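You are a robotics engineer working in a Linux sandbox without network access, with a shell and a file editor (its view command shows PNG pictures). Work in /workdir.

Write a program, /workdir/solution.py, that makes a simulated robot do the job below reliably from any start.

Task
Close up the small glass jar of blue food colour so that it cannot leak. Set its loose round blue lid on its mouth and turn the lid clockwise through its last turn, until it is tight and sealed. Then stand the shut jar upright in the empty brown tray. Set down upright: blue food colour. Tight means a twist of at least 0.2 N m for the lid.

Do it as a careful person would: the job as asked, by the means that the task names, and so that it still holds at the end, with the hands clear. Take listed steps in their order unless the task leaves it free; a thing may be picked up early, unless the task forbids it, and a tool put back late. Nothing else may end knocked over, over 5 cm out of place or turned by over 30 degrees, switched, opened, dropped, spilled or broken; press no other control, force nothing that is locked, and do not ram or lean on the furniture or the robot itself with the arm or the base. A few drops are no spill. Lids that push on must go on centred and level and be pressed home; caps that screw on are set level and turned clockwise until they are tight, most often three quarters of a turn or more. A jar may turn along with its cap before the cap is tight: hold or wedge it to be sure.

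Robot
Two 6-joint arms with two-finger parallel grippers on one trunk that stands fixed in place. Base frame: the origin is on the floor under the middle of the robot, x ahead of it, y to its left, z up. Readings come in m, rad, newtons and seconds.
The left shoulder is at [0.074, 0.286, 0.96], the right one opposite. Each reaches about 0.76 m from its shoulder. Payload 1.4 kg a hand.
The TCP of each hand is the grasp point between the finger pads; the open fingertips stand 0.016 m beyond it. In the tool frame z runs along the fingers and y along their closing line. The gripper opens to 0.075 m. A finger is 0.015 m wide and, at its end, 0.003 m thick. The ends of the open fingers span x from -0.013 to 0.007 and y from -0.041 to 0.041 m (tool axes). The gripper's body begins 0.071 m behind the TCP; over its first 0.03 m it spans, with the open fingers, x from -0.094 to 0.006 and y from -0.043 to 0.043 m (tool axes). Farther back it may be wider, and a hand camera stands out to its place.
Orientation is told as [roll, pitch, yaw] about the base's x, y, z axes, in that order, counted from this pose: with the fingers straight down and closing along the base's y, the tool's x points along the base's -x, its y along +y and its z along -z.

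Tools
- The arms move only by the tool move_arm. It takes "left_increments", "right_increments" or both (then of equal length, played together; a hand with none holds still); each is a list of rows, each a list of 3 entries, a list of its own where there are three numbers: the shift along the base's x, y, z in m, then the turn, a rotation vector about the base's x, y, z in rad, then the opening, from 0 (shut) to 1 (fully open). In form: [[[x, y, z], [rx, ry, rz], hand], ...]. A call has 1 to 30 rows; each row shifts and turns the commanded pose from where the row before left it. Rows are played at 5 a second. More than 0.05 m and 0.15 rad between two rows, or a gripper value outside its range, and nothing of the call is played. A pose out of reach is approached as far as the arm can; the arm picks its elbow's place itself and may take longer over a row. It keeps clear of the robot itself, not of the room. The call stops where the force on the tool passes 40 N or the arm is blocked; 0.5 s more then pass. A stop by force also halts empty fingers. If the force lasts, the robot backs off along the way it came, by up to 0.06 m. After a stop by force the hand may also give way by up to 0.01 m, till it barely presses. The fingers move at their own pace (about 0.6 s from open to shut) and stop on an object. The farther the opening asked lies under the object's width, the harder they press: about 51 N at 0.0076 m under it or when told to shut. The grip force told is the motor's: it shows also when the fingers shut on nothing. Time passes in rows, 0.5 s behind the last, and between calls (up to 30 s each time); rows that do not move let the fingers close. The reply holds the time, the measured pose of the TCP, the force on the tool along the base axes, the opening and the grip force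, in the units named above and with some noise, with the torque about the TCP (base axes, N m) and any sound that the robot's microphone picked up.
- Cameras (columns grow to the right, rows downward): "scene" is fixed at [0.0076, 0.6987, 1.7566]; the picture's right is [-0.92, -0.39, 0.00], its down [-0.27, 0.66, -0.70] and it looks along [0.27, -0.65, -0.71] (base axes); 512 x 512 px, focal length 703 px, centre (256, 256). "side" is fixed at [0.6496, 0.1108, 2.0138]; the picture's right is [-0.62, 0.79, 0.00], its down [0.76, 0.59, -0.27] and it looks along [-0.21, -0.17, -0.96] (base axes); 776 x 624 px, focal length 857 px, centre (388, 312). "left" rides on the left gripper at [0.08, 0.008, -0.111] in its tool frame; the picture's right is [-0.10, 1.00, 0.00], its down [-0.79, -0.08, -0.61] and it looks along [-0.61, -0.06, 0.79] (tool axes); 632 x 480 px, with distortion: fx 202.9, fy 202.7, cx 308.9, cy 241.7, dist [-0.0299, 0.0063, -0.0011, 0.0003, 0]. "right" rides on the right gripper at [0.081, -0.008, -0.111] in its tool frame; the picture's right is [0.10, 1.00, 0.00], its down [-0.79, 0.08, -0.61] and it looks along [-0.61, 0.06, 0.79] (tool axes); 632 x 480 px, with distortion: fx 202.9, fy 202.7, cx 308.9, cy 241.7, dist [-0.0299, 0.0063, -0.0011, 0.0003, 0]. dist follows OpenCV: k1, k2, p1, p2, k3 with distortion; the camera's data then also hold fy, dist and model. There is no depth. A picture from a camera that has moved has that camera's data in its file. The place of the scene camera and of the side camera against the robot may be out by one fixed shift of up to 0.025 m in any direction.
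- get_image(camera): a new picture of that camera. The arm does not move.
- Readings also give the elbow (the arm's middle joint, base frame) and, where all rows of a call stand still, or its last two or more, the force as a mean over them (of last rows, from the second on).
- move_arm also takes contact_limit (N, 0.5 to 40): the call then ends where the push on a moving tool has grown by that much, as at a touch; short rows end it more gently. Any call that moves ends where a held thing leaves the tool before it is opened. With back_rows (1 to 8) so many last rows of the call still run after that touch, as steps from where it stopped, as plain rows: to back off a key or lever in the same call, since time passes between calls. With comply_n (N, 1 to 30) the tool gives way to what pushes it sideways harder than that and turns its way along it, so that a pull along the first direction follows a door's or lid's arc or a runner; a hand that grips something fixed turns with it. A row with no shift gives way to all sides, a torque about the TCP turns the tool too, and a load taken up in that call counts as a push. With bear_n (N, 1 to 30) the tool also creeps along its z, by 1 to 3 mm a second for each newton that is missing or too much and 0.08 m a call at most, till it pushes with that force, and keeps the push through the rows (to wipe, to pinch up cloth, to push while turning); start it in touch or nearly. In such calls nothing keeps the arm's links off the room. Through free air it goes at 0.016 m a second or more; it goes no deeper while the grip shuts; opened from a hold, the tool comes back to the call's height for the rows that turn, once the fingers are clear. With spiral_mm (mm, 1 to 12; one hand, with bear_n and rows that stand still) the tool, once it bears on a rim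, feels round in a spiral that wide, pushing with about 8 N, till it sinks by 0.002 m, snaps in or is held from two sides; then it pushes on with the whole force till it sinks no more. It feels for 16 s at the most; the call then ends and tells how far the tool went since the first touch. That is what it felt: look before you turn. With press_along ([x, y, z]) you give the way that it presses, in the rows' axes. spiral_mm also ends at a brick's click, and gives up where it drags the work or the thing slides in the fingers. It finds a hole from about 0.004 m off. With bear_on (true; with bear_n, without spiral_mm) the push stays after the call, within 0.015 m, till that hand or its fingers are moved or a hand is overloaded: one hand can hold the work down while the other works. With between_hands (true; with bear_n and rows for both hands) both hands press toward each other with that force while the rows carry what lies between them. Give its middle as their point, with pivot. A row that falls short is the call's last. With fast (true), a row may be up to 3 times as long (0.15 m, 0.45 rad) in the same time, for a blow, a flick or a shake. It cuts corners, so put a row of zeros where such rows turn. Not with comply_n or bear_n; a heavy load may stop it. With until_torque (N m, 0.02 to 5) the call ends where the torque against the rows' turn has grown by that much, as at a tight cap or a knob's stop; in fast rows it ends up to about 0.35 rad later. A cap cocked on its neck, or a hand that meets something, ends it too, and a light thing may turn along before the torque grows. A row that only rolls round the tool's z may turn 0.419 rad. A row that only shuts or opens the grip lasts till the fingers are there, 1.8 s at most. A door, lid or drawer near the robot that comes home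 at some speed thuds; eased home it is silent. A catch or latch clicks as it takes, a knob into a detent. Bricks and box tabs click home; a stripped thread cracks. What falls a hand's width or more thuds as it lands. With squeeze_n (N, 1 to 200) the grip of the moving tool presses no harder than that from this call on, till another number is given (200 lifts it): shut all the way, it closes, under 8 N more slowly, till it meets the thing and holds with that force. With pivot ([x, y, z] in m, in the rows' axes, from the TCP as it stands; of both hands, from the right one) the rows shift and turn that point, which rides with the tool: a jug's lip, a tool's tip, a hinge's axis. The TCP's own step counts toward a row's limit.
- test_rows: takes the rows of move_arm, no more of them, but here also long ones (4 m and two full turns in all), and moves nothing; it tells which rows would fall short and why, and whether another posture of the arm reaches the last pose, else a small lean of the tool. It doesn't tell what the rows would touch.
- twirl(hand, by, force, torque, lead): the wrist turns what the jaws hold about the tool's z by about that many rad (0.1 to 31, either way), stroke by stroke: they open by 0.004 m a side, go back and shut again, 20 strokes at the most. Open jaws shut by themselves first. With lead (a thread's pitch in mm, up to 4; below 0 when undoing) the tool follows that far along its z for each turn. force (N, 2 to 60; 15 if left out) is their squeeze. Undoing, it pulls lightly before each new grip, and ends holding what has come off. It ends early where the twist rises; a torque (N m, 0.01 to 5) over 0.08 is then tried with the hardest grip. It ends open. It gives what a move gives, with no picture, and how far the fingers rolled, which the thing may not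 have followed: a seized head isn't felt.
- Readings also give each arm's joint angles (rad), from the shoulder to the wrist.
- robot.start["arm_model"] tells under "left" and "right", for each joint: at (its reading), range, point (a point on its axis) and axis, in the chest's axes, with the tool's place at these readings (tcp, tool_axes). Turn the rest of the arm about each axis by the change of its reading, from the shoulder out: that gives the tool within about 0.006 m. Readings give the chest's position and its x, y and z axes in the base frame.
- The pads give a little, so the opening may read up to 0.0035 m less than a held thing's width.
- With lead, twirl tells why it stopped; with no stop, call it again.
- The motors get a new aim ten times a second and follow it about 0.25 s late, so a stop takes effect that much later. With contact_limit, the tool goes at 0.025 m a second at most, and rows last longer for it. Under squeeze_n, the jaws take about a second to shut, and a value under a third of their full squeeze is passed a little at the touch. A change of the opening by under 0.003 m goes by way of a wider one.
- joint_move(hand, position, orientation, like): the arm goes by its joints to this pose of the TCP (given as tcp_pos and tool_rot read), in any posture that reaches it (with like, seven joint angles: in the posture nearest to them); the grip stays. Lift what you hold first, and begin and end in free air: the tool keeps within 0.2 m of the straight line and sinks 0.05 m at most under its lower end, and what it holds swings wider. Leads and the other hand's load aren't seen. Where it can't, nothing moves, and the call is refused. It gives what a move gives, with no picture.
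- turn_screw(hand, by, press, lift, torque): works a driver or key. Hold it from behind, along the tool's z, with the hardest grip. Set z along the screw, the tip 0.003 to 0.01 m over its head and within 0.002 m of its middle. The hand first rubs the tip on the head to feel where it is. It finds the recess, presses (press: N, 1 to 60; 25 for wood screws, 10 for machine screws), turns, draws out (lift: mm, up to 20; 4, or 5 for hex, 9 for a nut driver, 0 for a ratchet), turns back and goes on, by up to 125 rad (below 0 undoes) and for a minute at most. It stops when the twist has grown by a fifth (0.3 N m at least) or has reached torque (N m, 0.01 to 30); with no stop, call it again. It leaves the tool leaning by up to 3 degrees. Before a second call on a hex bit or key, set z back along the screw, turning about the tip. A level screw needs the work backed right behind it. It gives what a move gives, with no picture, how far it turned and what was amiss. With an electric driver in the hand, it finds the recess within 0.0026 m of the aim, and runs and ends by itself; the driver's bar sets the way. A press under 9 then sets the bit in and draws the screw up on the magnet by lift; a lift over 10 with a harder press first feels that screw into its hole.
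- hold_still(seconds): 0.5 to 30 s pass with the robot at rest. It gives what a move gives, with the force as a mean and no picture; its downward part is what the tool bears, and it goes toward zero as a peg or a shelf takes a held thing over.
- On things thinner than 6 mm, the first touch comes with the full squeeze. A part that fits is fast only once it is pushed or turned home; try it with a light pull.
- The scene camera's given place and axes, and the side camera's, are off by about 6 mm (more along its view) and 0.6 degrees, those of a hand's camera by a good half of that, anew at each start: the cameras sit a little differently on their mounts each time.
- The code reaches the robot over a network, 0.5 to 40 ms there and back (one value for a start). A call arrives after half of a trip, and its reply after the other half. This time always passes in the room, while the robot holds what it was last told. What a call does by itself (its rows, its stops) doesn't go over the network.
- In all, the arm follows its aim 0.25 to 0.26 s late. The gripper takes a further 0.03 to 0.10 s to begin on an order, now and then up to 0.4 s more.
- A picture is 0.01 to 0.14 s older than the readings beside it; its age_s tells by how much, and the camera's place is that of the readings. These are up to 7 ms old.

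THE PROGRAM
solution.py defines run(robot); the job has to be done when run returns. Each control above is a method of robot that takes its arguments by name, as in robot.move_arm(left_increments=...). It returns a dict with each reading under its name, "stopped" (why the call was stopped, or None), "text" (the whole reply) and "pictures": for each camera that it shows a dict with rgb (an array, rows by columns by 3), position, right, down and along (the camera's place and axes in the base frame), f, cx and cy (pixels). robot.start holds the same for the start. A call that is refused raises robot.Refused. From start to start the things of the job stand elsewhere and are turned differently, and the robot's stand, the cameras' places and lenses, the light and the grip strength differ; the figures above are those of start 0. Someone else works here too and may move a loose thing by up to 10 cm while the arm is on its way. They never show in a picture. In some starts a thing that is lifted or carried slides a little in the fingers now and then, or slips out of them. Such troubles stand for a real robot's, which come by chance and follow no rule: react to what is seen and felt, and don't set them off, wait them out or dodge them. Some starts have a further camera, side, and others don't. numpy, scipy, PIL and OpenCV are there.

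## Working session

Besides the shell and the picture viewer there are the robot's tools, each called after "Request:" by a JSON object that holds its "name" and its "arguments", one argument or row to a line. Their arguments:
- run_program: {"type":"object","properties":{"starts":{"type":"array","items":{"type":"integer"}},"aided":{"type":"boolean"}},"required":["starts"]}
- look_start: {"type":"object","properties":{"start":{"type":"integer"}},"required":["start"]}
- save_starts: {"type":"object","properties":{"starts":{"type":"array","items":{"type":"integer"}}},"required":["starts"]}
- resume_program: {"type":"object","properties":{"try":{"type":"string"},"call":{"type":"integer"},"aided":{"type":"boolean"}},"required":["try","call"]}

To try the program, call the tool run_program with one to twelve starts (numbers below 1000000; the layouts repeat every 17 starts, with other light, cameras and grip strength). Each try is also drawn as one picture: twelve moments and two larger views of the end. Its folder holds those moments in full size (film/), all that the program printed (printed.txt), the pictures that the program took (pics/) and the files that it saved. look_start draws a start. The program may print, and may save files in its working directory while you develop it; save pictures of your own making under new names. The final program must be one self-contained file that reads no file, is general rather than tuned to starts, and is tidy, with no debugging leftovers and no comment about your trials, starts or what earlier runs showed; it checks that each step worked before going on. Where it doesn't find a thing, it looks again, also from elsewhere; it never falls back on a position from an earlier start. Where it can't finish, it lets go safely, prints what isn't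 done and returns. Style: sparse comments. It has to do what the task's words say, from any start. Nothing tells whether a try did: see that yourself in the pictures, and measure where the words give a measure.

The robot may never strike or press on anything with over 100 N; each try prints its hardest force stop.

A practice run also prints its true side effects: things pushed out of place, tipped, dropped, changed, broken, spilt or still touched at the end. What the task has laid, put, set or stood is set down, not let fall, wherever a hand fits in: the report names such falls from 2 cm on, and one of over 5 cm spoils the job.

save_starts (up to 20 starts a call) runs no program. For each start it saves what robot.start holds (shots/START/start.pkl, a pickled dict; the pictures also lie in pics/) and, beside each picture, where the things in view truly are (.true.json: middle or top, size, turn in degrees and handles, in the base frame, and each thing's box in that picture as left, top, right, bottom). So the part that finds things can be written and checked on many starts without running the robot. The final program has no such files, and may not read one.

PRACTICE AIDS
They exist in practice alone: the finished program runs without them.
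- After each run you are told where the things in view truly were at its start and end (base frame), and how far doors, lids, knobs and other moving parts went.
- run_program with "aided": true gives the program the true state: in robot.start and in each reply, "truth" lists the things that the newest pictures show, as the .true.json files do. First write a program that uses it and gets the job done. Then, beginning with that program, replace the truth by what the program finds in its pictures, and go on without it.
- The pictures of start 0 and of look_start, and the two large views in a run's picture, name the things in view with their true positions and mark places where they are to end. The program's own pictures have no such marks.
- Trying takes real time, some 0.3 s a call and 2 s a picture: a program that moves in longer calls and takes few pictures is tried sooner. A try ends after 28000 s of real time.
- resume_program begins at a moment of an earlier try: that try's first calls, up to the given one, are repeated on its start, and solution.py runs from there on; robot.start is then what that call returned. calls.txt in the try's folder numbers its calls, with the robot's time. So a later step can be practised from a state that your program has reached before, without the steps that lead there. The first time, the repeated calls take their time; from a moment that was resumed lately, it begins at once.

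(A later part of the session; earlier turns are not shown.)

```bash
cd /workdir; diff src_022/f_plan.py src/f_plan.py; cat src/h_job.py
```

```text
64a65,68
>     def by_edge(self, depth, along):
>         normal, distance = self.edge
>         return at(normal * (distance + depth) + np.cross(normal, UP) * along, 0)
> 
163c167
<                     for part in (0.5, -0.5, 0):
---
>                     for part, spare in ((0.3, 0), (-0.3, 0), (0, 0), (0.5, 0.3), (-0.5, 0.3)):
165c169,170
<                             margin = min(margin, self.margin(turner, turn.turned(part * STROKE).pose(lid), REGRIP, [], other))
---
>                             pose = turn.turned(part * STROKE).pose(lid)
>                             margin = min(margin, spare + max(self.margin(turner, pose, REGRIP, [], other), 0.15 if spare else -9))
169a175,186
>     def sweep(self, middle, lid):
>         """The first and last grasp of the widest stroke that is clear and keeps the elbow bent."""
>         hand, other = middle.hand, self.other_body(middle.hand)
>         for first, last in sorted(itertools.product((0.5, 0.3, 0.1, -0.1), (-0.5, -0.3, -0.1, 0.1)),
>                                   key=lambda ends: ends[1] - ends[0])[:10]:
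>             poses = [middle.turned(turn).pose(lid - 0.003 * UP) for turn in STROKE * np.linspace(first + 0.06, last - 0.06, 14)]
>             path = [hand.joints(*pose) for pose in poses]
>             if (min(self.margin(hand, pose, REGRIP, [], other) for pose in poses[1:-1]) > 0
>                     and min(q[2] for q in path) > rad(22) and hand.allows(path)):
>                 return middle.turned(first * STROKE), middle.turned(last * STROKE)
>         raise Trouble("the hands have no room for each other")
> 
235,237c252
<         normal, distance = self.edge
<         places = [at(normal * (distance + depth) + np.cross(normal, UP) * along, 0)
<                   for depth in depths for along in np.arange(-0.8, 0.8, 0.025)]
---
>         places = [self.by_edge(depth, along) for depth in depths for along in np.arange(-0.8, 0.8, 0.025)]
NEAR_EDGE, INLAND = (0.052, 0.062), (0.07, 0.11, 0.15, 0.19)
FIRM, TIGHT, JAR_WEIGHT = 0.27, 0.6, 1.4
SQUEEZE = {"jar": 60, "lid": 50}


class Job(Scene):
    """The steps of the job."""

    def take(self, grasp, name, squeeze):
        hand = grasp.hand
        self.park(self.other(hand))
        hand.grip(OPEN)
        self.travel(hand, self.planner.lookout(hand, getattr(self, name), grasp.heading, self.cans()))
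        self.check(hand)
        self.travel(hand, grasp.pose(getattr(self, name), 0.06))
        self.check(hand, wide=False)
        foot = getattr(self, name)
        hand.line(*grasp.pose(foot, 0.012), speed=0.08)
        hand.line(*grasp.pose(foot), speed=0.03)
        hand.settle(*grasp.pose(foot))
        self.close_on(grasp, name, foot, squeeze)

    def close_on(self, grasp, name, foot, squeeze):
        hand = grasp.hand
        hand.relax()
        hand.grip(0, squeeze)
        if abs(hand.gap - WIDTHS[name] + 0.0015) > 0.004:
            raise Trouble(f"the {hand.name} hand missed the {name}")
        place, axes = hand.pose
        hand.held = Held(name, grasp, hand.gap, (foot - place) @ axes * [1, 0, 1], UP @ axes)
        self.note('took ' + name, gap=hand.gap * 1e3, foot=hand.carried())

    def check_grip(self, hand):
        held = hand.held
        if abs(hand.gap - held.gap) > 0.0015 or (PAD - held.foot) @ held.axis > held.grasp.height + 0.014:
            raise Trouble(f"the {held.name} has slipped in the fingers")

    def release(self, hand):
        """Open the hand gently and draw it back."""
        hand.weight = 0
        hand.relax()
        hand.grip(min(hand.gap + 0.008, OPEN), 15)
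        hand.held = None
        hand.grip(OPEN)
        hand.line(*self.planner.drawn_back(hand), speed=0.08)

    @staticmethod
    def holding(grasp, foot):
        """The pose near the grasp's in which the held thing is upright with its foot at this place."""
        held, axes = grasp.hand.held, aimed(grasp.heading, grasp.tilt)
        lean = np.cross(axes @ held.axis, UP)
        axes = rot(lean * ramp(norm(lean), rad(3), rad(7))) @ axes
        return foot - axes @ held.foot, axes

    def hover(self, grasp, foot, within=0.003):
        grasp.hand.line(*self.holding(grasp, foot), speed=0.04)
        grasp.hand.settle(*self.holding(grasp, foot), within, 4)

    def set_down(self, hand):
        """Lower the held thing until it stands, and let it go."""
        if not hand.lower(0.08):
            raise Trouble(f"the {hand.held.name} did not come to stand")
        self.note('down', foot=hand.carried())
        setattr(self, hand.held.name, self.planner.ground(hand.carried()))
        self.release(hand)

    def watch_load(self, grasp, foot):
        """Look at the carried thing, and bring it back to its height."""
        hand = grasp.hand
        view = self.look(hand)
        self.sight(hand, [view])
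        self.check_grip(hand)
        if abs(hand.carried()[2] - foot[2]) > 0.005:
            self.hover(grasp, foot)
        return view

    def shift_thing(self, move, name):
        """Carry the jar or the lid low over the table to its goal, looking at it on the way."""
        hand = move.take.hand
        self.note('shift ' + name, m=move)
        self.take(move.take, name, SQUEEZE[name])
        hand.weight = JAR_WEIGHT * (name == "jar")
        way = list(self.planner.carry(move.take, move.give, getattr(self, name), move.goal, move.lift))
        self.hover(*way[0])
        self.watch_load(*way[0])
        at_rim = [abs(self.planner.inside(foot)) < JAR_R + 0.02 for _, foot in way] + [False]
        leg = []
        for k, (grasp, foot) in enumerate(way):
            leg.append(hand.joints(*self.holding(grasp, foot)))
            last, before_rim = k == len(way) - 1, at_rim[k + 1] and not at_rim[k]
            if last or before_rim or at_rim[k] or len(leg) > 5:
                hand.follow(leg)
                leg = []
                view = self.watch_load(grasp, foot)
                if before_rim or last and self.planner.inside(foot) > 0:
                    self.check_tray([view] + self.overview())
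        if move.lift > 0.02:
            hand.line(*self.holding(move.give, move.goal + 0.014 * UP), speed=0.03)
        self.set_down(hand)
        self.check(hand)

    def jar_aside(self, hand):
        """Stand the held jar on the nearest place that is level and free."""
        views = [self.look(hand)] + self.overview()
        self.sight(hand, views)
        self.planner.tray = find_tray(views, self.workspace()) or self.planner.tray
        foot, cans = hand.carried(), self.cans()[1:]
        grasp = hand.held.grasp._replace(heading=heading_of(hand.pose[1]))
        for offset in sorted(square(0.15, 0.01), key=norm):
            place = self.planner.ground(foot + offset)
            level_there = abs(self.planner.inside(place)) > JAR_R + 0.01 and self.planner.inland(place) > JAR_R
            if level_there and not offset.round(4).any():
                break
            if (level_there and (self.planner.inside(place) > 0 or self.planner.is_free(place, JAR_R, cans))
                    and self.planner.margin(hand, grasp.pose(place), OPEN, cans) > 0.2):
                break
        self.note('aside', place=place)
        if norm(offset) > 0.005 or (hand.pose[1] @ hand.held.axis)[2] < np.cos(rad(12)):
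            hand.line(hand.pose[0] + np.clip(TABLE + OVER_RIM - foot[2], 0, OVER_RIM) * UP, speed=0.04)
            self.hover(grasp, at(place, OVER_RIM))
        self.set_down(hand)

    def lid_aside(self, hand):
        """Lay the held lid on a free place, to take it anew."""
        for place in self.planner.places(INLAND, 0.04, self.cans(), hand.pose[0]):
            margin, give = self.planner.best_grasp(hand, hand.held.grasp[2:], place, self.cans())
            if margin > 0.5:
                self.travel(hand, self.holding(give, place + 0.03 * UP))
                self.look(hand)
                self.hover(give, place + 0.01 * UP)
                return self.set_down(hand)
        raise Trouble("there is no free place for the lid")

    def make_room(self):
        """The best move of the jar, or else of the lid, to where the lid can be set on."""
        planner, jar, lid = self.planner, self.jar, self.lid
        around_jar, around_lid = [lid_at(lid)], [jar_at(jar)]
        moves = [(planner.move(jar_at(jar), JAR_GRIPS, planner.places(NEAR_EDGE, JAR_R, around_jar, jar), around_jar,
                               lambda goal: min(planner.capping(goal).margin, planner.seating(goal, lid).margin)), "jar")]
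        if moves[0][0].margin < 0.3:
            moves.append((planner.move(jar_at(jar), JAR_GRIPS, planner.places(INLAND, JAR_R, around_jar, jar), around_jar,
                                       lambda goal: planner.seating(goal, lid).margin), "jar"))
            moves.append((planner.move(lid_at(lid), LID_GRIPS, planner.places(INLAND, 0.06, around_lid, lid), around_lid,
                                       lambda goal: planner.seating(jar, goal).margin), "lid"))
        return max(moves, key=lambda item: item[0].margin)

    def fetch_lid(self):
        self.park_both()
        seating = self.planner.seating(self.jar, self.lid)
        self.note('seating', m=seating)
        if seating.margin < 0.4:
            move, name = self.make_room()
            if move.margin > seating.margin:
                return self.shift_thing(move, name)
        if not seating.take:
            raise Trouble("neither hand can bring the lid to the jar")
        self.take(seating.take, "lid", SQUEEZE["lid"])
        seating.take.hand.line(*seating.take.pose(self.lid, 0.04), speed=0.08)
        self.lid = None

    def seat(self, hand):
        """Set the held lid on the jar's mouth so that it slips over the neck."""
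        watcher = self.other(hand)
        self.park(watcher)
        margin, give = self.planner.best_grasp(hand, hand.held.grasp[2:], self.jar + JAR_H * UP, [], (0, 0.06))
        if margin < 0.05:
            return self.lid_aside(hand)
        self.travel(hand, give.pose(self.jar + JAR_H * UP, 0.045), [Can(self.jar, JAR_R + 0.015, JAR_H + 0.022)])
        self.check_grip(hand)
        self.sight(hand, self.check(hand)[:1])
        self.travel(watcher, self.planner.side_view(watcher, self.jar + JAR_H * UP, give.heading, self.cans()))
        for attempt in range(9):
            self.hover(give, self.jar + (JAR_H + 0.0075) * UP, 0.002)
            hand.relax()
            views = [self.look(hand), self.look(watcher)]
            if self.confirm(views, "jar") is False:
                raise Trouble("the jar is not where it was")
            self.sight(hand, views)
            self.check_grip(hand)
            if self.slip_on(hand, self.jar + JAR_H * UP + (attempt > 1) * 0.0009 * level(2.4 * attempt)):
                break
        else:
            self.hover(give, self.jar + (JAR_H + 0.02) * UP)
            self.park(watcher)
            return self.lid_aside(hand)
        self.release(hand)
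        self.capped = True
        found = self.lid_on_jar([self.look(hand), self.look(watcher)])
        if found.worth < 0.15 or found.foot[2] > self.jar[2] + SEATED + 0.005:
            raise Trouble("the lid does not sit on the jar")

    def slip_on(self, hand, mouth):
        """Lower the lid by the shoulder alone; says whether it went over the neck."""
        turn = hand.aim(mouth - hand.pose[1] @ hand.held.foot)
        q = hand.q
        q[1] += turn + 0.7 * hand.PLAY[1]
        for _ in range(6):
            hand.send([q])
            self.note('probe', depth=(hand.carried() - mouth) * 1e3)
            if hand.carried()[2] < mouth[2] - 0.0045:
                return True
            q[1] += rad(0.35)
        return False

    def stroke(self, first, last, lid, holder):
        """Grip the lid and turn it from one grasp to the other; says whether it came tight."""
        hand, span = first.hand, last.heading - first.heading
        hand.grip(REGRIP)
        hand.follow([hand.joints(*first.turned(turn).pose(lid))
                     for turn in np.linspace(wrap(heading_of(hand.pose[1]) - first.heading), 0, 12)])
        hand.settle(*first.pose(lid))
        self.close_on(first, "lid", lid, SQUEEZE["lid"])
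        push = -(8 if self.turned < rad(100) else 4) * UP * (span < 0)
        hand.follow([hand.joints(*first.pose(lid))] * 2, push)
        angle, twist, tight = 0.0, FIRM * (self.turned > rad(230)), False
        while angle < abs(span) - 0.01 and not tight:
            step = min(rad(8 if twist < 0.17 else 4 if twist < 0.4 else 1.5), abs(span) - angle)
            before = heading_of(hand.pose[1])
            hand.follow([hand.joints(*first.turned(np.sign(span) * (angle + part * step)).pose(lid)) for part in (0.5, 1)], push)
            angle += step
            twist = (hand.reading[hand.name + "_ft_torque"][2] - hand.reading[holder.name + "_ft_torque"][2]) / 2
            self.turned += wrap(before - heading_of(hand.pose[1]))
            self.firmly = self.firmly + step if twist > FIRM else max(self.firmly - step, 0)
            # A twist that stays firm without growing means that the lid is home and a grip is slipping.
            tight = twist >= TIGHT or self.firmly > rad(28)
            self.note('turn', turned=np.degrees(self.turned), twist=twist, T=hand.reading[hand.name + "_ft_torque"][2], skip=twist < 0.27 and angle < abs(span) - 0.01)
        hand.relax()
        hand.held = None
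        return tight

    def tighten(self):
        """Hold the jar with one hand and turn the lid tight with the other."""
        self.park_both()
        planner, plan = self.planner, self.planner.capping(self.jar)
        self.note('capping', c=plan)
        if plan.margin < 0.4:
            move = planner.move(jar_at(self.jar), JAR_GRIPS, planner.places(NEAR_EDGE, JAR_R, [], self.jar), [],
                                lambda goal: planner.capping(goal).margin)
            if move.margin > 0 and planner.capping(move.goal).margin > plan.margin + 0.15:
                return self.shift_thing(move, "jar")
        if not plan.hold:
            raise Trouble("there is no place where both hands reach the jar")
        holder, hand = plan.hold.hand, plan.turn.hand
        self.take(plan.hold, "jar", SQUEEZE["jar"])
        self.jar = at(holder.carried(), 0)
        self.travel(hand, plan.turn.pose(self.jar + SEATED * UP, 0.05))
        views = [self.look(hand)]
        found = self.lid_on_jar(views)
        if found.worth < 0.15:
            found = self.lid_on_jar(views + self.overview())
        if found.worth < 0.15:
            raise Trouble("the lid is not on the jar")
        lid = at(found.foot, SEATED)
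        hand.grip(REGRIP)
        first, last = planner.sweep(plan.turn, lid)
        self.note('sweep', a=first, b=last)
        hand.line(*plan.turn.pose(lid), speed=0.05)
        stuck, limit, self.firmly = False, self.turned + rad(600), 0.0
        while not stuck and self.turned < limit:
            stuck = self.stroke(first, last, lid, holder)
        self.tight = stuck and self.turned > rad(180)
        if stuck and not self.tight:
            for _ in range(int(self.turned / (first.heading - last.heading)) + 2):
                self.stroke(last, first, lid, holder)
            self.turned = 0.0
        self.release(hand)
        self.park(hand)
        self.jar = at(holder.carried(), 0)
        self.release(holder)
        if not self.tight:
            raise Trouble("the lid did not come tight in its last turn")
        self.check(holder)

    def stand_in_tray(self):
        self.park_both()
        move = self.planner.move(jar_at(self.jar), JAR_GRIPS, self.planner.in_tray(), [], lifts=(OVER_RIM,))
        if not move.take:
            raise Trouble("neither hand can bring the jar to the tray")
        self.shift_thing(move, "jar")
        self.park_both()
        self.locate()

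    def done(self):
        return self.tight and self.planner.inside(self.jar) > JAR_R + 0.015

    def advance(self):
        carrier = next((hand for hand in self.hands if hand.held), None)
        if carrier:
            self.seat(carrier)
        elif not self.capped:
            self.fetch_lid()
        elif not self.tight:
            self.tighten()
        else:
            self.stand_in_tray()

    def let_go(self):
        """Bring the hands clear of the jar. Only a lid that is carried freely stays in the hand."""
        for hand in sorted(self.hands, key=lambda hand: -hand.pose[0][2]):
            hand.refresh()
            held = hand.held
            if held and hand.gap < WIDTHS[held.name] - 0.015:
                held = None
            if held and held.name == "jar" and held.grasp.tilt < rad(72):
                self.jar_aside(hand)
            elif held and held.name == "lid" and not self.capped:
                hand.held = held._replace(gap=hand.gap)
                hand.line(*self.planner.drawn_back(hand), speed=0.06)
            elif hand.gap < OPEN - 0.004:
                self.release(hand)

    def work(self):
        """Take the next step until the job is done; after a setback, let go and look anew."""
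        for _ in range(40):
            try:
                if not self.planner:
                    self.found = self.identify(self.survey())
                if not self.found:
                    self.let_go()
                    self.locate()
                    self.found = True
                if self.done():
                    return
                self.planner.vacate(self.cans())
                self.advance()
                self.setbacks = 0
            except self.failures as trouble:
                print(f"Looking again, as {trouble}.")
                self.found, self.setbacks = False, self.setbacks + 1
                if self.setbacks > 7:
                    break
        self.give_up()

    def give_up(self):
        """Put down what the hands hold, take them clear and tell what is not done."""
        def lay_lid_down():
            for hand in self.hands:
                if hand.held and hand.held.name == "lid":
                    self.lid_aside(hand)

        for step in (self.let_go, lay_lid_down, self.park_both) if self.planner else ():
            try:
                step()
            except self.failures as trouble:
                print(f"Could not clear the hands, as {trouble}.")
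        steps = (("setting the lid on the jar", self.capped), ("turning the lid tight", self.tight),
                 ("standing the jar in the tray", self.done()))
        print("Not done: " + (", ".join(name for name, done in steps if not done) or "the last check") + ".")
```

```bash
cd /workdir; cat src/a_head.py src/b_arm.py src/c_shape.py
```

```text
"""Cap the jar of blue food colour and stand it in the empty brown tray.

All cameras, and with them the arms, are calibrated on the pattern of the tablecloth. One hand
sets the lid on the jar's mouth. The jar is then held low and flat near the table's edge, where
the holding hand's camera hangs clear, while the other hand turns the lid tight in strokes.
Last, the jar is carried low into the tray and set down by touch.
"""
import copy
import itertools
from collections import namedtuple

import cv2
import numpy as np
from scipy.optimize import least_squares
from scipy.spatial.distance import cdist
from scipy.spatial.transform import Rotation

TABLE = 0.76
JAR_R, JAR_H, NECK_R, LIQUID_H = 0.0215, 0.100, 0.0162, 0.052
LID_R, LID_H, SEATED = 0.0195, 0.018, 0.0875
TRAY_HALF, TRAY_RIM, TRAY_FLOOR = np.array([0.1055, 0.146]), 0.017, 0.003
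OPEN = 0.075
PAD = np.array([0.0, 0.0, 0.006])
UP = np.array([0.0, 0.0, 1.0])
DOWN = np.diag([-1.0, 1.0, -1.0])
rad = np.radians
norm = np.linalg.norm


class Trouble(Exception):
    """A step did not work."""


def rot(vector):
    return Rotation.from_rotvec(vector).as_matrix()


def rotvec(matrix):
    return Rotation.from_matrix(matrix).as_rotvec()


def about(axis, angle):
    angle = np.asarray(angle, float)
    i, j = (axis + 1) % 3, (axis + 2) % 3
    m = np.zeros(angle.shape + (3, 3))
    m[..., axis, axis] = 1
    m[..., i, i] = m[..., j, j] = np.cos(angle)
    m[..., j, i] = np.sin(angle)
    m[..., i, j] = -np.sin(angle)
    return m


def aimed(heading, tilt):
    """Tool axes with a level closing line and the fingers tilted from straight down."""
    return about(2, heading) @ about(1, -np.asarray(tilt)) @ DOWN


def level(heading):
    return np.stack([np.cos(heading), np.sin(heading), np.zeros_like(heading)], -1)


def heading_of(axes):
    return np.arctan2(-axes[0, 1], axes[1, 1])


def at(place, height):
    return np.array([place[0], place[1], TABLE + height])


def wrap(angle):
    return (angle + np.pi) % (2 * np.pi) - np.pi


class Kinematics:
    """Closed-form model of one arm: base turn, three pitches, wrist yaw and roll."""

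    def __init__(self, start, name):
        model, used = start["arm_model"][name], [0, 1, 3, 4, 5, 6]
        chest, origin = np.array(start["chest axes"]), np.array(start["chest position"])
        points = np.array(model["point"])[used] @ chest + origin
        axes = np.array(model["axis"])[used] @ chest
        tcp = np.array(model["tcp"]) @ chest + origin
        tool = Rotation.from_matrix((np.array(model["tool_axes"]) @ chest).T).as_matrix()
        wrist = points[5] + axes[5] * ((points[4] - points[5]) @ axes[5])
        self.base = points[0] * [1, 1, 0]
        self.tcp = (tcp - wrist) @ tool
        turn = np.arctan2(*(wrist - self.base)[1::-1])
        flat = (np.vstack([points[1:4], wrist]) - self.base) @ about(2, turn)
        pitch = self.wrist_angles(turn, tool)[0]
        self.shoulder = flat[0] * [1, 0, 1]
        self.upper, self.fore = norm(np.diff(flat[:3], axis=0), axis=1)
        self.link = ((flat[3] - flat[2]) * [1, 0, 1]) @ about(1, pitch)
        q = self.solve(tcp, tool)
        sign = np.sign(np.sum(self.forward(q)[3] * axes, axis=1))
        span = np.array(model["range"])[used] - np.array(model["at"])[used, None]
        self.low, self.high = np.sort(q[:, None] + sign[:, None] * span, axis=1).T

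    @staticmethod
    def wrist_angles(turn, axes):
        m = DOWN @ about(2, -turn) @ axes
        return (np.arctan2(m[..., 0, 2], m[..., 2, 2]), np.arcsin(np.clip(-m[..., 1, 2], -1, 1)),
                np.arctan2(m[..., 1, 0], m[..., 1, 1]))

    def solve(self, place, axes):
        wrist = place - axes @ self.tcp - self.base
        turn = np.arctan2(wrist[..., 1], wrist[..., 0])
        pitch, yaw, roll = self.wrist_angles(turn, axes)
        back = about(1, pitch) @ self.link + self.shoulder
        out = np.hypot(wrist[..., 0], wrist[..., 1]) - back[..., 0]
        up = wrist[..., 2] - back[..., 2]
        a, b = self.upper, self.fore
        elbow = np.arccos(np.clip((out ** 2 + up ** 2 - a * a - b * b) / (2 * a * b), -1, 1))
        lift = np.arctan2(-up, out) - np.arctan2(b * np.sin(elbow), a + b * np.cos(elbow))
        return np.stack([turn, lift, elbow, pitch - lift - elbow, yaw, roll], -1)

    def forward(self, q):
        """TCP, tool axes, and a point and an axis for each joint."""
        turn = about(2, q[0])
        upper, fore, hand = turn @ about(1, np.cumsum(q[1:4]))
        shoulder = self.base + turn @ self.shoulder
        elbow = shoulder + self.upper * upper[:, 0]
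        end = elbow + self.fore * fore[:, 0]
        wrist = end + hand @ self.link
        axes = hand @ DOWN @ about(0, q[4]) @ about(2, q[5])
        side = turn[:, 1]
        return (wrist + axes @ self.tcp, axes, np.array([self.base, shoulder, elbow, end, wrist, wrist]),
                np.array([UP, side, side, side, -hand[:, 0], axes[:, 2]]))

    def jacobian(self, q, point):
        points, axes = self.forward(q)[2:]
        return np.vstack([np.cross(axes, point - points).T, axes.T])

    def room(self, q):
        """How far the joints are from their ends (rad); a straight elbow counts as an end."""
        room = np.minimum(q - self.low, self.high - q)
        room[..., 2] = 0.4 * np.minimum(q[..., 2] - 0.1, self.high[2] - q[..., 2])
        return room.min(-1)

    def bearing(self, place):
        return np.arctan2(place[1] - self.base[1], place[0] - self.base[0])


class Hand:
    """Drives one soft arm. Poses are true ones: the readings with their errors taken out."""

    STIFFNESS = np.array([80.0, 80.0, 80.0, 10.0, 10.0, 10.0])
    MOST_LEAD = 0.055
    PLAY = rad([0.24, 0.68, 0.38, 0.45, 0.28, 0.28])
    # Usual size of the joints' zero errors, of a further shift and twist, and of what changes from look to look.
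    SPREAD = np.r_[rad([0.4, 0.4, 0.4, 2.5, 1.5, 2.5]), np.repeat([0.004, rad(0.4)], 3)]
    SCATTER = np.repeat([0.0015, rad(0.3)], 3)

    def __init__(self, robot, name, reading):
        self.robot, self.name, self.reading = robot, name, reading
        self.arm = Kinematics(robot.start, name)
        self.zero, self.shift, self.twist = np.zeros(6), np.zeros(3), np.eye(3)
        self.sightings = []
        self.mount, self.held = np.zeros(3), None
        self.command = self.read()
        self.opening = min(self.gap, OPEN)
        self.sag, self.side, self.weight = np.zeros(6), np.zeros(6), 0.0

    def read(self):
        angles = Rotation.from_euler("xyz", self.reading[self.name + "_tool_rot"])
        return np.array(self.reading[self.name + "_tcp_pos"]), angles.as_matrix() @ DOWN

    def refresh(self, seconds=0.5):
        self.reading.update(self.robot.hold_still(seconds=seconds))

    @property
    def pose(self):
        return self.pose_at(self.q)

    @property
    def gap(self):
        return self.reading[self.name + "_finger_gap"]

    @property
    def q(self):
        return self.arm.solve(*self.read())

    def carried(self):
        """Where the held thing's foot is."""
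        place, axes = self.pose
        return place + axes @ self.held.foot

    def joints(self, place, axes):
        return self.arm.solve(place - self.shift, axes @ self.twist.T) - self.zero

    def pose_at(self, q):
        place, axes = self.arm.forward(q + self.zero)[:2]
        return place + self.shift, axes @ self.twist

    def error_model(self, poses):
        """How each source of error moves the TCP at these read poses, in units of spread and scatter."""
        home = self.arm.base + [0.35, 0, 0.97]
        at_home = self.arm.jacobian(self.arm.solve(home, DOWN), home)
        rows = []
        for place, axes in poses:
            rates = self.arm.jacobian(self.arm.solve(place, axes), place)
            rows.append(np.c_[np.vstack([rates[:3] - at_home[:3], axes.T @ rates[3:]]), np.eye(6)])
        return np.vstack(np.array(rows) * self.SPREAD / self.SCATTER[:, None])

    def calibrate(self, told, offsets):
        """Learn the joints' zero errors from all sightings, and what is left from this one."""
        self.sightings.append((told, offsets / self.SCATTER))
        poses, seen = zip(*self.sightings)
        model = self.error_model(poses)
        self.zero = (np.linalg.solve(model.T @ model + np.eye(12), model.T @ np.ravel(seen)) * self.SPREAD)[:6]
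        place, axes = self.arm.forward(self.arm.solve(*told) + self.zero)[:2]
        self.shift, self.twist = told[0] + offsets[:3] - place, axes.T @ told[1] @ rot(offsets[3:])

    def bearing_load(self, q, push=None):
        """The pose to command for these joints, so that the arm bears its load and pushes with a force at the TCP."""
        rates = self.arm.jacobian(q, self.arm.forward(q)[0])[:3]
        lead = (self.weight * UP + (0 if push is None else push)) @ rates / self.STIFFNESS
        q = q + self.sag + lead * self.MOST_LEAD / max(norm(rates @ lead), self.MOST_LEAD)
        return self.arm.forward(np.clip(q, self.arm.low + 0.01, self.arm.high - 0.01))[:2]

    def rows(self, poses):
        return {self.name + "_increments": [[(b[0] - a[0]).tolist(), rotvec(b[1] @ a[1].T).tolist(), self.opening / OPEN]
                                            for a, b in zip(poses, poses[1:])]}

    def allows(self, path):
        """Whether the robot would go through these joint positions without falling short."""
        poses = [self.command] + [self.bearing_load(q) for q in path[::-(len(path) // 30 + 1)][::-1]]
        return f"{self.name} hand would fall short" not in self.robot.test_rows(**self.rows(poses))

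    def send(self, targets, push=None):
        poses = [self.command]
        for q in targets:
            (place, axes), end = poses[-1], self.bearing_load(q, push)
            shift, turn = end[0] - place, rotvec(end[1] @ axes.T)
            n = int(max(norm(shift) / 0.048, norm(turn) / 0.145)) + 1
            poses += [(place + t * shift, rot(t * turn) @ axes) for t in np.arange(1, n) / n] + [end]
        for first in range(0, len(poses) - 1, 30):
            part = poses[first:first + 31]
            reply = self.robot.move_arm(**self.rows(part))
            self.reading.update(reply)
            self.command = part[-1]
            if reply["stopped"] or "out of reach" in reply["text"]:
                self.refresh()
                self.command, self.side = self.bearing_load(self.q), np.zeros(6)
                raise Trouble(f"the {self.name} arm stopped short ({reply['stopped'] or 'out of reach'})")

    def follow(self, path, push=None):
        """Go along joint positions, leading each joint by its friction."""
        start = last = self.q
        targets = []
        for q in path:
            if self.arm.room(q) < -0.03:
                raise Trouble(f"a pose is out of the {self.name} arm's reach")
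            self.side = np.clip(0.7 * self.side + (q - last) / rad(0.25), -1, 1)
            targets.append(q + self.side * self.PLAY)
            last = q
        self.send(targets, push)
        if push is None:
            steady = (np.abs(self.side) > 0.95) & (np.abs(last - start) > rad(1.5))
            self.sag += 0.5 * steady * np.clip(last - self.q, -0.02, 0.02)

    def lower(self, reach):
        """Go straight down until something bears the hand; says whether it did."""
        place, axes = self.pose
        heights = [place[2]]
        for drop in np.arange(0.003, reach + 0.012, 0.003):
            self.follow([self.joints(place - drop * UP, axes)], np.zeros(3))
            heights.append(self.pose[0][2])
            if len(heights) > 4 and heights[-4] - heights[-1] < 0.002:
                return True
        return False

    def line(self, place, axes=None, speed=0.12, push=None):
        place0, axes0 = self.pose
        turn = np.zeros(3) if axes is None else rotvec(axes @ axes0.T)
        n = int(max(norm(place - place0) / (0.2 * speed), norm(turn) / 0.1)) + 1
        steps = np.linspace(0, 1, n + 2)[1:]
        steps = 0.5 * steps + 0.25 * (1 - np.cos(np.pi * steps))
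        self.follow([self.joints(place0 + t * (place - place0), rot(t * turn) @ axes0) for t in steps], push)

    def route(self, poses):
        """Joint positions that lead through the poses."""
        path = [self.q]
        for pose in poses:
            end = self.joints(*pose)
            far = norm(self.arm.forward(end)[0] - self.arm.forward(path[-1])[0])
            path += list(np.linspace(path[-1], end, int(max(np.abs(end - path[-1]).max() / 0.1, far / 0.028)) + 3)[1:])
        return path[1:]

    def settle(self, place, axes, within=0.0015, tries=6):
        goal = self.joints(place, axes)
        lever = norm(self.arm.jacobian(goal, place)[:3], axis=0) + 0.05
        lead = np.zeros(6)
        for _ in range(tries):
            if norm(self.pose[0] - place) < within and norm(rotvec(self.pose[1] @ axes.T)) < 0.015:
                break
            error = goal - self.q
            wanted = np.sign(error) * (np.abs(error) * lever > 0.4 * within)
            lead = np.where(wanted * lead > 0, lead + 0.3 * wanted, 0.75 * wanted)
            self.side = np.clip(lead, -1, 1)
            self.send([np.where(wanted, goal, self.q) + lead * self.PLAY])
        return norm(self.pose[0] - place)

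    def aim(self, place, within=0.0004):
        """Trim the wrist until the shoulder alone would lower the TCP onto the place; returns that turn."""
        lead = np.zeros(2)
        for _ in range(14):
            q = self.q
            rates = self.arm.jacobian(q + self.zero, self.pose[0] - self.shift)[:3, [1, 3, 4]]
            turns = np.linalg.solve(rates, place - self.pose[0])
            miss = turns[1:] * norm(rates[:2, 1:], axis=0)
            if norm(miss) < within:
                break
            wanted = np.sign(miss) * (np.abs(miss) > 0.6 * within)
            lead = np.where(wanted * lead > 0, lead + 0.2 * wanted, 0.6 * wanted)
            q[3:5] += np.abs(wanted) * turns[1:] + lead * self.PLAY[3:5]
            self.send([q])
        self.side = np.zeros(6)
        return turns[0]

    def relax(self):
        self.side = np.zeros(6)
        self.send([self.q])

    def grip(self, opening, squeeze=200):
        self.opening = opening
        for _ in range(4):
            before = self.gap
            self.reading.update(self.robot.move_arm(**self.rows([self.command] * 2), squeeze_n=squeeze))
            if abs(self.gap - opening) < 0.002 or abs(self.gap - before) < 0.0005:
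                break
        return self.gap


def hand_balls():
    """Balls (x, y, z, radius, finger side) that fill a shut hand, in tool axes."""
    balls = []
    for z in np.arange(0.013, -0.072, -0.0075):
        front = np.interp(z, [-0.066, -0.035, 0.0135], [-0.094, -0.042, -0.008])
        half = np.interp(z, [-0.058, -0.035, -0.0135, 0.013], [0.0135, 0.008, 0.004, 0.002])
        count = int((0.007 - front) / max(1.3 * half, 0.006)) + 1
        for x in np.linspace(front + 0.8 * half, 0.007 - 0.7 * half, count):
            balls += [[x, side * half, z, half, side] for side in (1, -1)]
    for x, y in itertools.product(np.linspace(-0.082, -0.004, 6), np.linspace(-0.037, 0.037, 6)):
        balls.append([x, y, -0.084, 0.012, 0])
    balls += [[-0.044, 0, z, 0.031, 0] for z in np.arange(-0.115, -0.2, -0.016)]
    balls += [[x, 0, -0.128, 0.008, 0] for x in np.arange(0, 0.075, 0.012)]
    return np.array(balls + [[-0.082, 0, -0.11, 0.017, 0], [0.085, 0, -0.117, 0.02, 0]])


BALLS = hand_balls()
RADII = np.r_[BALLS[:, 3], np.full(9, 0.037), 0.046, 0.04, 0.037, 0.037]
ARM_ROOM = np.r_[np.where(BALLS[:, 4], 0.001, 0.015), np.full(13, 0.015)]
PLATE_MIDDLE, PLATE_HALF = np.array([0.043, 0.0, 0.823]), np.array([0.123, 0.43, 0.033])
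PLATE_BALLS = np.array([[x, y, 0.823] for x in np.linspace(-0.05, 0.135, 6) for y in np.linspace(-0.4, 0.4, 28)])


def body(arm, place, axes, gap):
    """Centres and radii of balls that fill a hand, its wrist and its forearm."""
    local = BALLS[:, :3] + np.outer(BALLS[:, 4], [0, gap / 2, 0])
    joints, hinges = arm.forward(arm.solve(place, axes))[2:]
    forearm = np.linspace(joints[2] + 0.24 * np.cross(joints[3] - joints[2], hinges[2]), joints[3], 9)
    motor = joints[4] - np.outer([0.045, 0.075], hinges[4])
    return np.vstack([place + local @ axes.T, forearm, joints[3:5], motor]), RADII


def upper_arm(arm, q):
    joints = arm.forward(q)[2]
    return np.vstack([np.linspace(joints[1], joints[2], 10), joints[2]]), np.r_[np.full(10, 0.045), 0.062]


def box_distance(points, half):
    out = np.abs(points) - half
    return norm(np.maximum(out, 0), axis=-1) + np.minimum(out.max(-1), 0)


def can_distance(points, place, radius, height):
    flat = np.stack([norm(points[..., :2] - place[:2], axis=-1), points[..., 2] - TABLE - height / 2], -1)
    return box_distance(flat, [radius, height / 2])
```

```bash
cd /workdir; cat src/g_scene.py src/e_find.py src/z_run.py; cat dev/mk.sh dev/final.sh dev/r3.py
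```

```text
Held = namedtuple("Held", "name grasp gap foot axis")
WIDTHS = {"jar": 2 * JAR_R, "lid": 2 * LID_R}
LOOKOUTS = (0.43, 0.15, 1.0, -28, 18), (0.52, 0.025, 0.97, -47, 31)


class Scene:
    """What is known of the things, and the looks and free moves that keep it true."""

    def __init__(self, robot):
        self.robot = robot
        reading = dict(robot.start)
        self.hands = [Hand(robot, "right", reading), Hand(robot, "left", reading)]
        self.fixed = {}
        self.cloth = self.planner = None
        self.jar = self.lid = None
        self.found = self.capped = self.tight = False
        self.turned = self.firmly = 0.0
        self.setbacks, self.failures = 0, (Trouble, robot.Refused, ValueError)

    def other(self, hand):
        return self.hands[hand is self.hands[0]]

    def cans(self):
        cans = [] if self.jar is None else [jar_at(self.jar)]
        return cans + ([] if self.lid is None else [lid_at(self.lid)])

    def shape(self, name):
        return LID if name == "lid" else SHUT_JAR if self.capped else OPEN_JAR

    def travel(self, hand, pose, cans=None):
        rise = 0 if self.found else TABLE + 0.16 - hand.pose[0][2]
        hand.follow(self.planner.route(hand, pose, self.cans() if cans is None else cans, rise))

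    @staticmethod
    def mirrored(hand, x, y, z, heading, tilt):
        side = np.sign(hand.arm.base[1])
        return np.array([x, y * side, z]), aimed(rad(heading * side), rad(tilt))

    def park_pose(self, hand):
        return self.mirrored(hand, 0.33, 0.33, 1.0, -35, 8)

    def park(self, hand):
        if norm(hand.pose[0] - self.park_pose(hand)[0]) > 0.03:
            self.travel(hand, self.park_pose(hand))

    def park_both(self):
        upper, lower = sorted(self.hands, key=lambda hand: -hand.pose[0][2])
        try:
            self.park(upper)
        except Trouble:
            self.park(lower)
            self.park(upper)
        self.park(lower)

    def masked(self, view):
        for hand in self.hands:
            view.hide(*body(hand.arm, *hand.pose, hand.gap))
            view.hide(*upper_arm(hand.arm, hand.q))
        view.hide(PLATE_BALLS, np.full(len(PLATE_BALLS), 0.037))
        if self.planner and view.place[2] < TABLE + 0.005:
            edge = np.array([self.planner.by_edge(0, along) for along in np.arange(-0.8, 0.8, 0.005)])
            view.hide(edge - 0.012 * UP, np.full(len(edge), 0.012))
        return view

    def picture(self, camera):
        return self.robot.get_image(camera=camera)["pictures"][camera]

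    def look(self, hand, register=True):
        """A picture from the hand, which also corrects where the hand is thought to be."""
        hand.refresh()
        view = self.masked(View(self.picture(hand.name), hand))
        if register and (self.cloth.register(view) or self.cloth.search(view)):
            self.adopt(view)
        return view

    @staticmethod
    def adopt(view):
        view.hand.calibrate(view.told, view.offsets(view.place, view.axes))

    def overview(self):
        views = []
        for camera, pose in self.fixed.items():
            view = View(self.picture(camera))
            if pose:
                view.place, view.axes = pose
            self.masked(view)
            if pose or self.cloth.search(view):
                self.fixed[camera] = view.place, view.axes
                views.append(view)
        return views

    def survey(self):
        """Map the cloth and calibrate all cameras on it."""
        fixed = {name: [self.masked(View(self.picture(name)))]
                 for name in self.robot.start["pictures"] if name not in ("left", "right")}
        shots = {hand: [self.look(hand, register=False)] for hand in self.hands}
        for hand in self.hands:
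            hand.follow(hand.route([self.park_pose(hand)]))
        for name in fixed:
            fixed[name].append(self.masked(View(self.picture(name))))
        for hand in self.hands:
            shots[hand].append(self.look(hand, register=False))
            for lookout in LOOKOUTS:
                hand.follow(hand.route([self.mirrored(hand, *lookout)]))
                shots[hand].append(self.look(hand, register=False))
            hand.follow(hand.route([self.park_pose(hand)]))
            error = find_mount(hand, shots[hand])
            hand.mount = hand.mount + error
            for view in shots[hand]:
                view.remount(error)
        fixed = {name: max(views[::-1], key=View.coverage) for name, views in fixed.items()}
        self.cloth = Cloth(list(fixed.values()) + [view for views in shots.values() for view in views[1:]])
        self.fixed = {name: (view.place, view.axes) if view in self.cloth.views else None for name, view in fixed.items()}
        for view in self.cloth.views:
            if view.hand:
                self.adopt(view)
        self.planner = Planner(self.hands, find_edge(self.cloth.views), self.cloth.bare)
        return self.cloth.views

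    def scan(self, hand):
        """Pictures of the table from above its middle."""
        self.park_both()
        views = []
        for lookout in LOOKOUTS:
            self.travel(hand, self.mirrored(hand, *lookout))
            views.append(self.look(hand))
        self.park(hand)
        return views

    def workspace(self):
        near = [norm((GRID - hand.arm.base)[..., :2], axis=-1) < 0.85 for hand in self.hands]
        return (self.planner.inland(GRID) > 0) & np.any(near, axis=0)

    def lid_on_jar(self, views):
        """The worth and the place of a lid at the jar's mouth."""
        offsets = np.vstack([square(0.009) + rise * UP for rise in np.arange(-0.002, 0.016, 0.002)])
        found = trace(views, LID, seek(views, LID, self.jar + SEATED * UP, offsets)[0], [0.003, 0.003, 0.004, 0.1])
        self.note('lid_on', t=found, like=likeness(views, LID, found.foot), views=views[:3])
        return rate(views, LID, found)

    def pick_out(self, views, shape, votes, allowed):
        """The most convincing place of the jar or the lid among those with most votes."""
        scores, finds = votes[0] / (votes[1] + 0.6) * allowed, [(0, Find(0, None))]
        for _ in range(5):
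            guess, score = best_cell(scores)
            scores[norm(GRID - guess, axis=-1) < 0.02] = 0
            if score > 0.15:
                find = examine(views, shape, self.planner.ground(guess), 0.009)
                self.note('find ' + 'jl'[shape is LID], foot=find.foot, worth=find.worth, score=float(score), skip=find.worth < 0 and score < 0.5 or any(f.foot is not None and norm(f.foot - find.foot) < 0.004 for _, f in finds))
                finds.append(((find.worth + 0.5 * score) * (find.worth > 0), find))
        return max(finds, key=lambda item: item[0])[1]

    def identify(self, views):
        """Find the things anew in these views. Says whether all were found."""
        allowed = self.workspace()
        tray = find_tray(views, allowed)
        self.note('tray', middle=tray and tray[0])
        if tray is None:
            return False
        self.planner.tray = tray
        jar = self.pick_out(views, SHUT_JAR if self.turned > rad(90) else JAR, jar_votes(views), allowed)
        if jar.worth <= 0:
            return False
        self.jar, self.lid = jar.foot, None
        if self.turned > rad(90) or any(hand.held for hand in self.hands):
            return True
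        on_jar = self.lid_on_jar(views)
        views = behind_jar(views, self.jar)
        allowed &= norm(GRID - self.jar, axis=-1) > JAR_R + LID_R - 0.005
        loose = self.pick_out(views, LID, lid_votes(views), allowed)
        if on_jar.worth > max(loose.worth + 0.15 * (not self.capped), 0.15 if self.capped else 0.33):
            self.capped = on_jar.foot[2] < self.jar[2] + SEATED + 0.005
            self.lid = None if self.capped else on_jar.foot
        elif loose.worth > 0.1:
            self.lid, self.capped, self.turned = loose.foot, False, 0.0
        else:
            return False
        return True

    def locate(self):
        """Find the things, looking from elsewhere if need be."""
        views = [self.look(hand) for hand in self.hands] + self.overview()
        for hand in self.hands:
            if self.identify(views):
                return
            views = [view for view in views if view.hand] + self.scan(hand) + self.overview()
        if not self.identify(views):
            raise Trouble("the jar, its lid or the tray is not to be seen")

    def confirm(self, views, name):
        """Whether the jar or the lid is where it was, None if that place is hidden; refines the place."""
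        foot, shape = getattr(self, name), self.shape(name)
        views = behind_jar(views, self.jar) if name == "lid" else views
        views = [view for view in views if likeness([view], shape, foot) is not None]
        if not views:
            return None
        for count in range(len(views), 0, -1):
            worth, found = max((examine(some, shape, foot, reach) for some in itertools.combinations(views, count)
                                for reach in (0.006, 0.024)), key=lambda find: find.worth)
            worth -= 0.12 * (len(views) - count)
            if worth > 0.1:
                break
        self.note('confirm ' + name, foot=found, worth=worth, n=len(views), views=views if len(views) == 1 or worth <= 0.15 else None)
        if worth <= -0.05 * min(self.setbacks, 3) or norm(found - foot) > 0.012:
            return False
        setattr(self, name, found)
        return True

    def check(self, hand, wide=True):
        """Make sure that the jar, and the lid if it lies on the table, have stayed in their places."""
        views = [self.look(hand)] + (self.overview() if wide else [])
        lid_apart = self.lid is not None and self.lid[2] < self.jar[2] + LIQUID_H
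        for name in ("jar", "lid") if lid_apart else ("jar",):
            there = self.confirm(views, name)
            if not there and len(views) == 1:
                views += self.overview()
                there = self.confirm(views, name)
            if there is False:
                raise Trouble(f"the {name} is not where it was")
        return views

    def check_tray(self, views):
        tray = find_tray(views, norm(GRID - self.planner.tray[0], axis=-1) < 0.15)
        self.note('tray', middle=tray and tray[0])
        if tray and (norm(tray[0] - self.planner.tray[0]) > 0.015 or abs(np.sin(tray[1] - self.planner.tray[1])) > 0.12):
            self.planner.tray = tray
            raise Trouble("the tray is not where it was")

    def sight(self, hand, views):
        """Measure how far the held thing has slid in the fingers and, from several views, how it leans."""
        held, (place, axes) = hand.held, hand.pose
        shape, pads = self.shape(held.name), place + axes @ PAD
        slides = np.arange(0.034, 0.103, 0.0015) if held.name == "jar" else np.arange(0.006, 0.024, 0.0015)
        guesses = []
        for lean in rad([0, 6, -6, 12, -12, 20, -20] if len(views) > 1 else [0]):
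            axis = rot(lean * axes[:, 1]) @ axes @ held.axis
            centre = pads + np.cross(axis, np.cross(hand.carried() - pads, axes @ held.axis))
            sideways = np.outer(np.arange(-0.0045, 0.005, 0.0015), np.cross(axis, axes[:, 1]))
            feet = (centre + sideways[:, None] - np.outer(slides, axis)).reshape(-1, 3)
            foot, score = seek(views, shape, hand.carried(), feet - hand.carried(), axis)
            guesses.append((score - 16 * abs(lean), foot, axis))
        _, foot, axis = max(guesses, key=lambda guess: guess[0])
        found = trace(views, shape, foot, [0.002, 0.002, 0.003, 0.1 * (len(views) > 1)], axis)
        self.note('sight', t=found, was=hand.carried(), gap=hand.gap * 1e3, views=views)
        if found.fit > 0.5:
            hand.held = held._replace(foot=(found.foot - place) @ axes, axis=found.axis @ axes)

    def note(self, *args, **more):
        pass


Trace = namedtuple("Trace", "foot axis fit")
Find = namedtuple("Find", "worth foot")

# Outlines: walls (radius, from, to) and arcs (radius, height, is a top). Colours: groups of rings (radius, height).
Shape = namedtuple("Shape", "walls arcs opaque blue")
LID_RINGS = [(0.018, 0.005), (0.018, 0.012)], [(0.012, LID_H), (-0.012, LID_H)]
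LID = Shape([(0.0191, 0.002, 0.015)], [(0.0195, 0.0007, False), (0.0183, 0.0178, True)], sum(LID_RINGS, []), LID_RINGS)
JAR = Shape([(0.0218, 0.012, 0.055)], [(0.021, 0.0042, False), (0.0222, 0.0102, False), (0.0222, 0.0582, False)],
            [(0.016, height) for height in (0.01, 0.02, 0.03, 0.04, 0.048)],
            ([(0.02, 0.005), (0.02, 0.007)], [(0.008, LIQUID_H), (-0.008, LIQUID_H)]))
OPEN_JAR = JAR._replace(walls=JAR.walls + [(0.0171, 0.082, 0.096)])
SHUT_JAR = JAR._replace(walls=JAR.walls + [(radius, low + SEATED, high + SEATED) for radius, low, high in LID.walls],
                        arcs=JAR.arcs + [(radius, height + SEATED, top) for radius, height, top in LID.arcs],
                        blue=JAR.blue + tuple([(radius, height + SEATED) for radius, height in rings] for rings in LID_RINGS))


def outline(view, shape, foot, axis):
    """Points and tangents on a round thing's outline."""
    toward = view.place - foot
    rise = toward @ axis
    toward = toward - rise * axis
    away = norm(toward)
    toward, side = toward / away, np.cross(axis, toward) / away
    points, tangents = [], []
    for (radius, low, high), sign in itertools.product(shape.walls, (1, -1)):
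        angle = sign * np.arccos(min(radius / away, 1))
        for height in np.linspace(low, high, 4 + int((high - low) / 0.004)):
            points.append(foot + radius * (np.cos(angle) * toward + np.sin(angle) * side) + height * axis)
            tangents.append(sign * axis)
    for radius, height, top in shape.arcs:
        limit, near = np.arccos(min(radius / away, 1)), (rise < height) == top
        for angle in np.linspace(-0.85, 0.85, 12) * (limit if near else np.pi - limit) + (0 if near else np.pi):
            points.append(foot + radius * (np.cos(angle) * toward + np.sin(angle) * side) + height * axis)
            tangents.append((1 if near != top else -1) * (np.cos(angle) * side - np.sin(angle) * toward))
    return np.array(points), np.array(tangents)


def seek(views, shape, foot, offsets, axis=UP):
    """The foot, moved by the offset that puts the shape's outline best on edges, and its score."""
    total = -20 * norm(offsets, axis=1)
    for view in views:
        points, tangents = outline(view, shape, foot, axis)
        normals, moved = across(view, points, tangents)[1], points + offsets[:, None]
        pixels = view.project(moved)
        contrast = norm(sample(view.colour, pixels + 1.3 * normals) - sample(view.colour, pixels - 1.3 * normals), axis=-1)
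        solid = sample(view.solid, pixels + 2.5 * normals)
        total = total + np.where(view.shows(moved, pixels), ramp(contrast, 8, 45) * solid, 0.3).sum(axis=1)
    return foot + offsets[total.argmax()], total.max()


def square(reach, step=0.0015):
    steps = np.arange(-reach, reach + 1e-6, step)
    return np.array([[x, y, 0] for x in steps for y in steps])


def trace(views, shape, foot, slack, axis=UP, reaches=(3.5, 2, 1.5)):
    """Move a shape's outline onto the edges in the views; slack is the leeway in x, y, z and lean."""
    x, slack = np.zeros(5), np.r_[slack, slack[-1]] + 1e-6

    def errors(x):
        turn = rot([x[3], x[4], 0])
        return np.concatenate([weight * np.sum((view.project(foot + x[:3] + points @ turn.T) - found) * normals, axis=1)
                               for view, points, found, normals, weight in seen])

    for reach in reaches:
        seen, turn = [], rot([x[3], x[4], 0])
        for view in views:
            points, tangents = outline(view, shape, foot + x[:3], turn @ axis)
            pixels, normals = across(view, points, tangents)
            found, strength = edges(view.colour, pixels, normals, reach)
            shown = view.shows(points, pixels)
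            seen.append((view, (points - foot - x[:3])[shown] @ turn, found[shown], normals[shown],
                         ramp(strength, 2, 10)[shown]))
        weights = np.concatenate([part[-1] for part in seen])
        if len(weights) < 12:
            return Trace(foot, axis, 0.0)
        x = least_squares(lambda x: np.r_[np.tanh(errors(x) / (0.5 * reach)) * 0.5 * reach, x / slack], x,
                          x_scale=np.minimum(slack, [0.001, 0.001, 0.001, 0.05, 0.05]), xtol=1e-3).x
    fit = np.mean((np.abs(errors(x)) < 0.8) & (weights > 0.5))
    return Trace(foot + x[:3], rot([x[3], x[4], 0]) @ axis, fit)


def share(view, image, foot, rings):
    """The mean of an image on the near side of rings above a foot; None if they are hidden."""
    toward = view.place - foot
    around = level(np.arctan2(toward[1], toward[0]) + np.linspace(-1, 1, 9))
    points = foot + np.vstack([radius * around + height * UP for radius, height in rings])
    pixels = view.project(points)
    shown = view.shows(points, pixels)
    return sample(image, pixels[None])[0, shown].mean() if shown.mean() > 0.35 else None


def likeness(views, shape, foot):
    """How well the colours at this place suit the shape, in a typical view; None if no view shows it."""
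    scores = []
    for view in views:
        solid = share(view, view.solid, foot, shape.opaque)
        if solid is not None:
            scores.append(min(2 * solid - 1, 2 * max(share(view, view.blue, foot, rings) or 0 for rings in shape.blue)))
    return float(np.median(scores)) if scores else None


def rate(views, shape, traced):
    """A find whose worth is above 0 where both outline and colours convince."""
    return Find(min(traced.fit - 0.5, 2 * ((likeness(views, shape, traced.foot) or 0) - 0.2)), traced.foot)


def examine(views, shape, foot, reach):
    """The best place within reach for a thing that stands upright."""
    return rate(views, shape, trace(views, shape, seek(views, shape, foot, square(reach))[0], [0.003, 0.003, 0, 0]))


def vote(views, tests, radius):
    """For each cell: how well discs above it have the given looks, summed over the views that see them."""
    kernel = disc(int(radius / CELL)).astype(np.float32)
    kernel /= kernel.sum()
    total, weight = 0, 0
    for view in views:
        score, known = 1, 1
        for look, height in tests:
            image, detail = view.ortho(look(view), height)
            share = cv2.filter2D((detail > 0).astype(np.float32), -1, kernel)
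            score = np.minimum(score, cv2.filter2D(image * (detail > 0), -1, kernel) / (share + 1e-3))
            known = np.minimum(known, ramp(share, 0.4, 0.9))
        total, weight = total + score * known, weight + known
    return total, weight


def jar_votes(views):
    return vote(views, [(lambda view: view.blue, LIQUID_H), (lambda view: view.solid, 0.008),
                        (lambda view: view.solid, 0.03)], 0.017)


def lid_votes(views):
    return vote(views, [(lambda view: view.blue, height) for height in (0.003, LID_H)], 0.018)


def behind_jar(views, jar):
    """The views, with what the jar covers marked as hidden."""
    views = [copy.copy(view) for view in views]
    for view in views:
        centres = jar + np.outer(np.linspace(0.008, 0.06, 7), UP)
        toward = (view.place - centres) / norm(view.place - centres, axis=1, keepdims=True)
        view.hide(centres + JAR_R * toward, np.full(7, JAR_R - 0.002))
    return views


def best_cell(scores):
    return GRID[np.unravel_index(scores.argmax(), scores.shape)].copy(), scores.max()


def find_tray(views, allowed):
    """Middle and turn of the brown tray with nothing in it; None if there is none."""
    total, weight = 0, 0.02
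    for view in views:
        brown, detail = view.ortho(view.brown, TRAY_RIM - 0.003)
        detail = np.minimum(detail, 0.5)
        total, weight = total + (2 * brown - 1) * detail, weight + detail
    evidence = (total / weight).astype(np.float32)
    offsets = np.stack(np.meshgrid(*[CELL * np.arange(-100, 101)] * 2, indexing="ij"), -1)

    def best(turns):
        found = []
        for turn in turns:
            gap = box_distance(offsets @ about(2, turn)[:2, :2], TRAY_HALF - 0.015) - 0.015
            inside, around = gap < 0, (gap > 0) & (gap < 0.02)
            kernel = inside / inside.sum() - 0.5 * around / around.sum()
            scores = cv2.filter2D(evidence, -1, kernel.astype(np.float32), borderType=cv2.BORDER_CONSTANT)
            found.append((*best_cell(scores * allowed), turn))
        return max(found, key=lambda item: item[1])

    middle, score, turn = best(best(rad(np.arange(0, 180, 6)))[2] + rad(np.arange(-4, 5)))
    return (middle, turn) if score > 0.55 else None


def find_edge(views):
    """The table's near edge: its inward normal and its distance from the origin."""
    total, weight = 0, 1e-3
    for view in views:
        cloth, detail = view.ortho(np.maximum(view.cloth, view.brown))
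        total, weight = total + cloth * detail, weight + detail
    known = weight > 0.1
    points, values = GRID[known][:, :2], (total / weight)[known] - 0.5

    def best(turns, width):
        found = []
        for turn in turns:
            bins = (points @ level(turn)[:2] / CELL + CELLS + 0.5).astype(int)
            step = np.convolve(np.bincount(bins, values), np.repeat([1, -1], width), "same")
            step -= 0.2 * np.cumsum(np.bincount(bins, values > 0))
            found.append((step.max(), turn, (step.argmax() - CELLS - 0.5) * CELL))
        return max(found)

    _, turn, distance = best(best(rad(np.arange(-80, 81, 1.5)), 10)[1] + rad(np.arange(-2, 2.1, 0.25)), 4)
    above = [view for view in views if view.place @ level(turn) > distance]
    return find_edge(above) if 0 < len(above) < len(views) else (level(turn), distance)


def run(robot):
    Job(robot).work()
cd /workdir; cat src/[a-y]_*.py > dev/lib.py
if [ -n "$1" ]; then cat dev/lib.py dev/spy.py $1 > solution.py; fi
cd /workdir; cat src/*.py | python3 -c "
import sys,re
s=sys.stdin.read()
s=s.replace('\n    def note(self, *args, **more):\n        pass\n','')
s=re.sub(r'(?m)^ *self\\.note\\(.*\\n','',s)
sys.stdout.write(s)" > ${1:-solution.py}
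def run(robot):
    spy=Spy(robot); j=Job(spy)
    try:
        j.work(); print('DONE' if j.done() else 'FAILED',spy.t,spy.n,'turned %.0f'%np.degrees(j.turned),spy.tell())
    except Exception as e:
        print('CRASH',repr(e),traceback.format_exc()[-600:])
    dump(spy)
```

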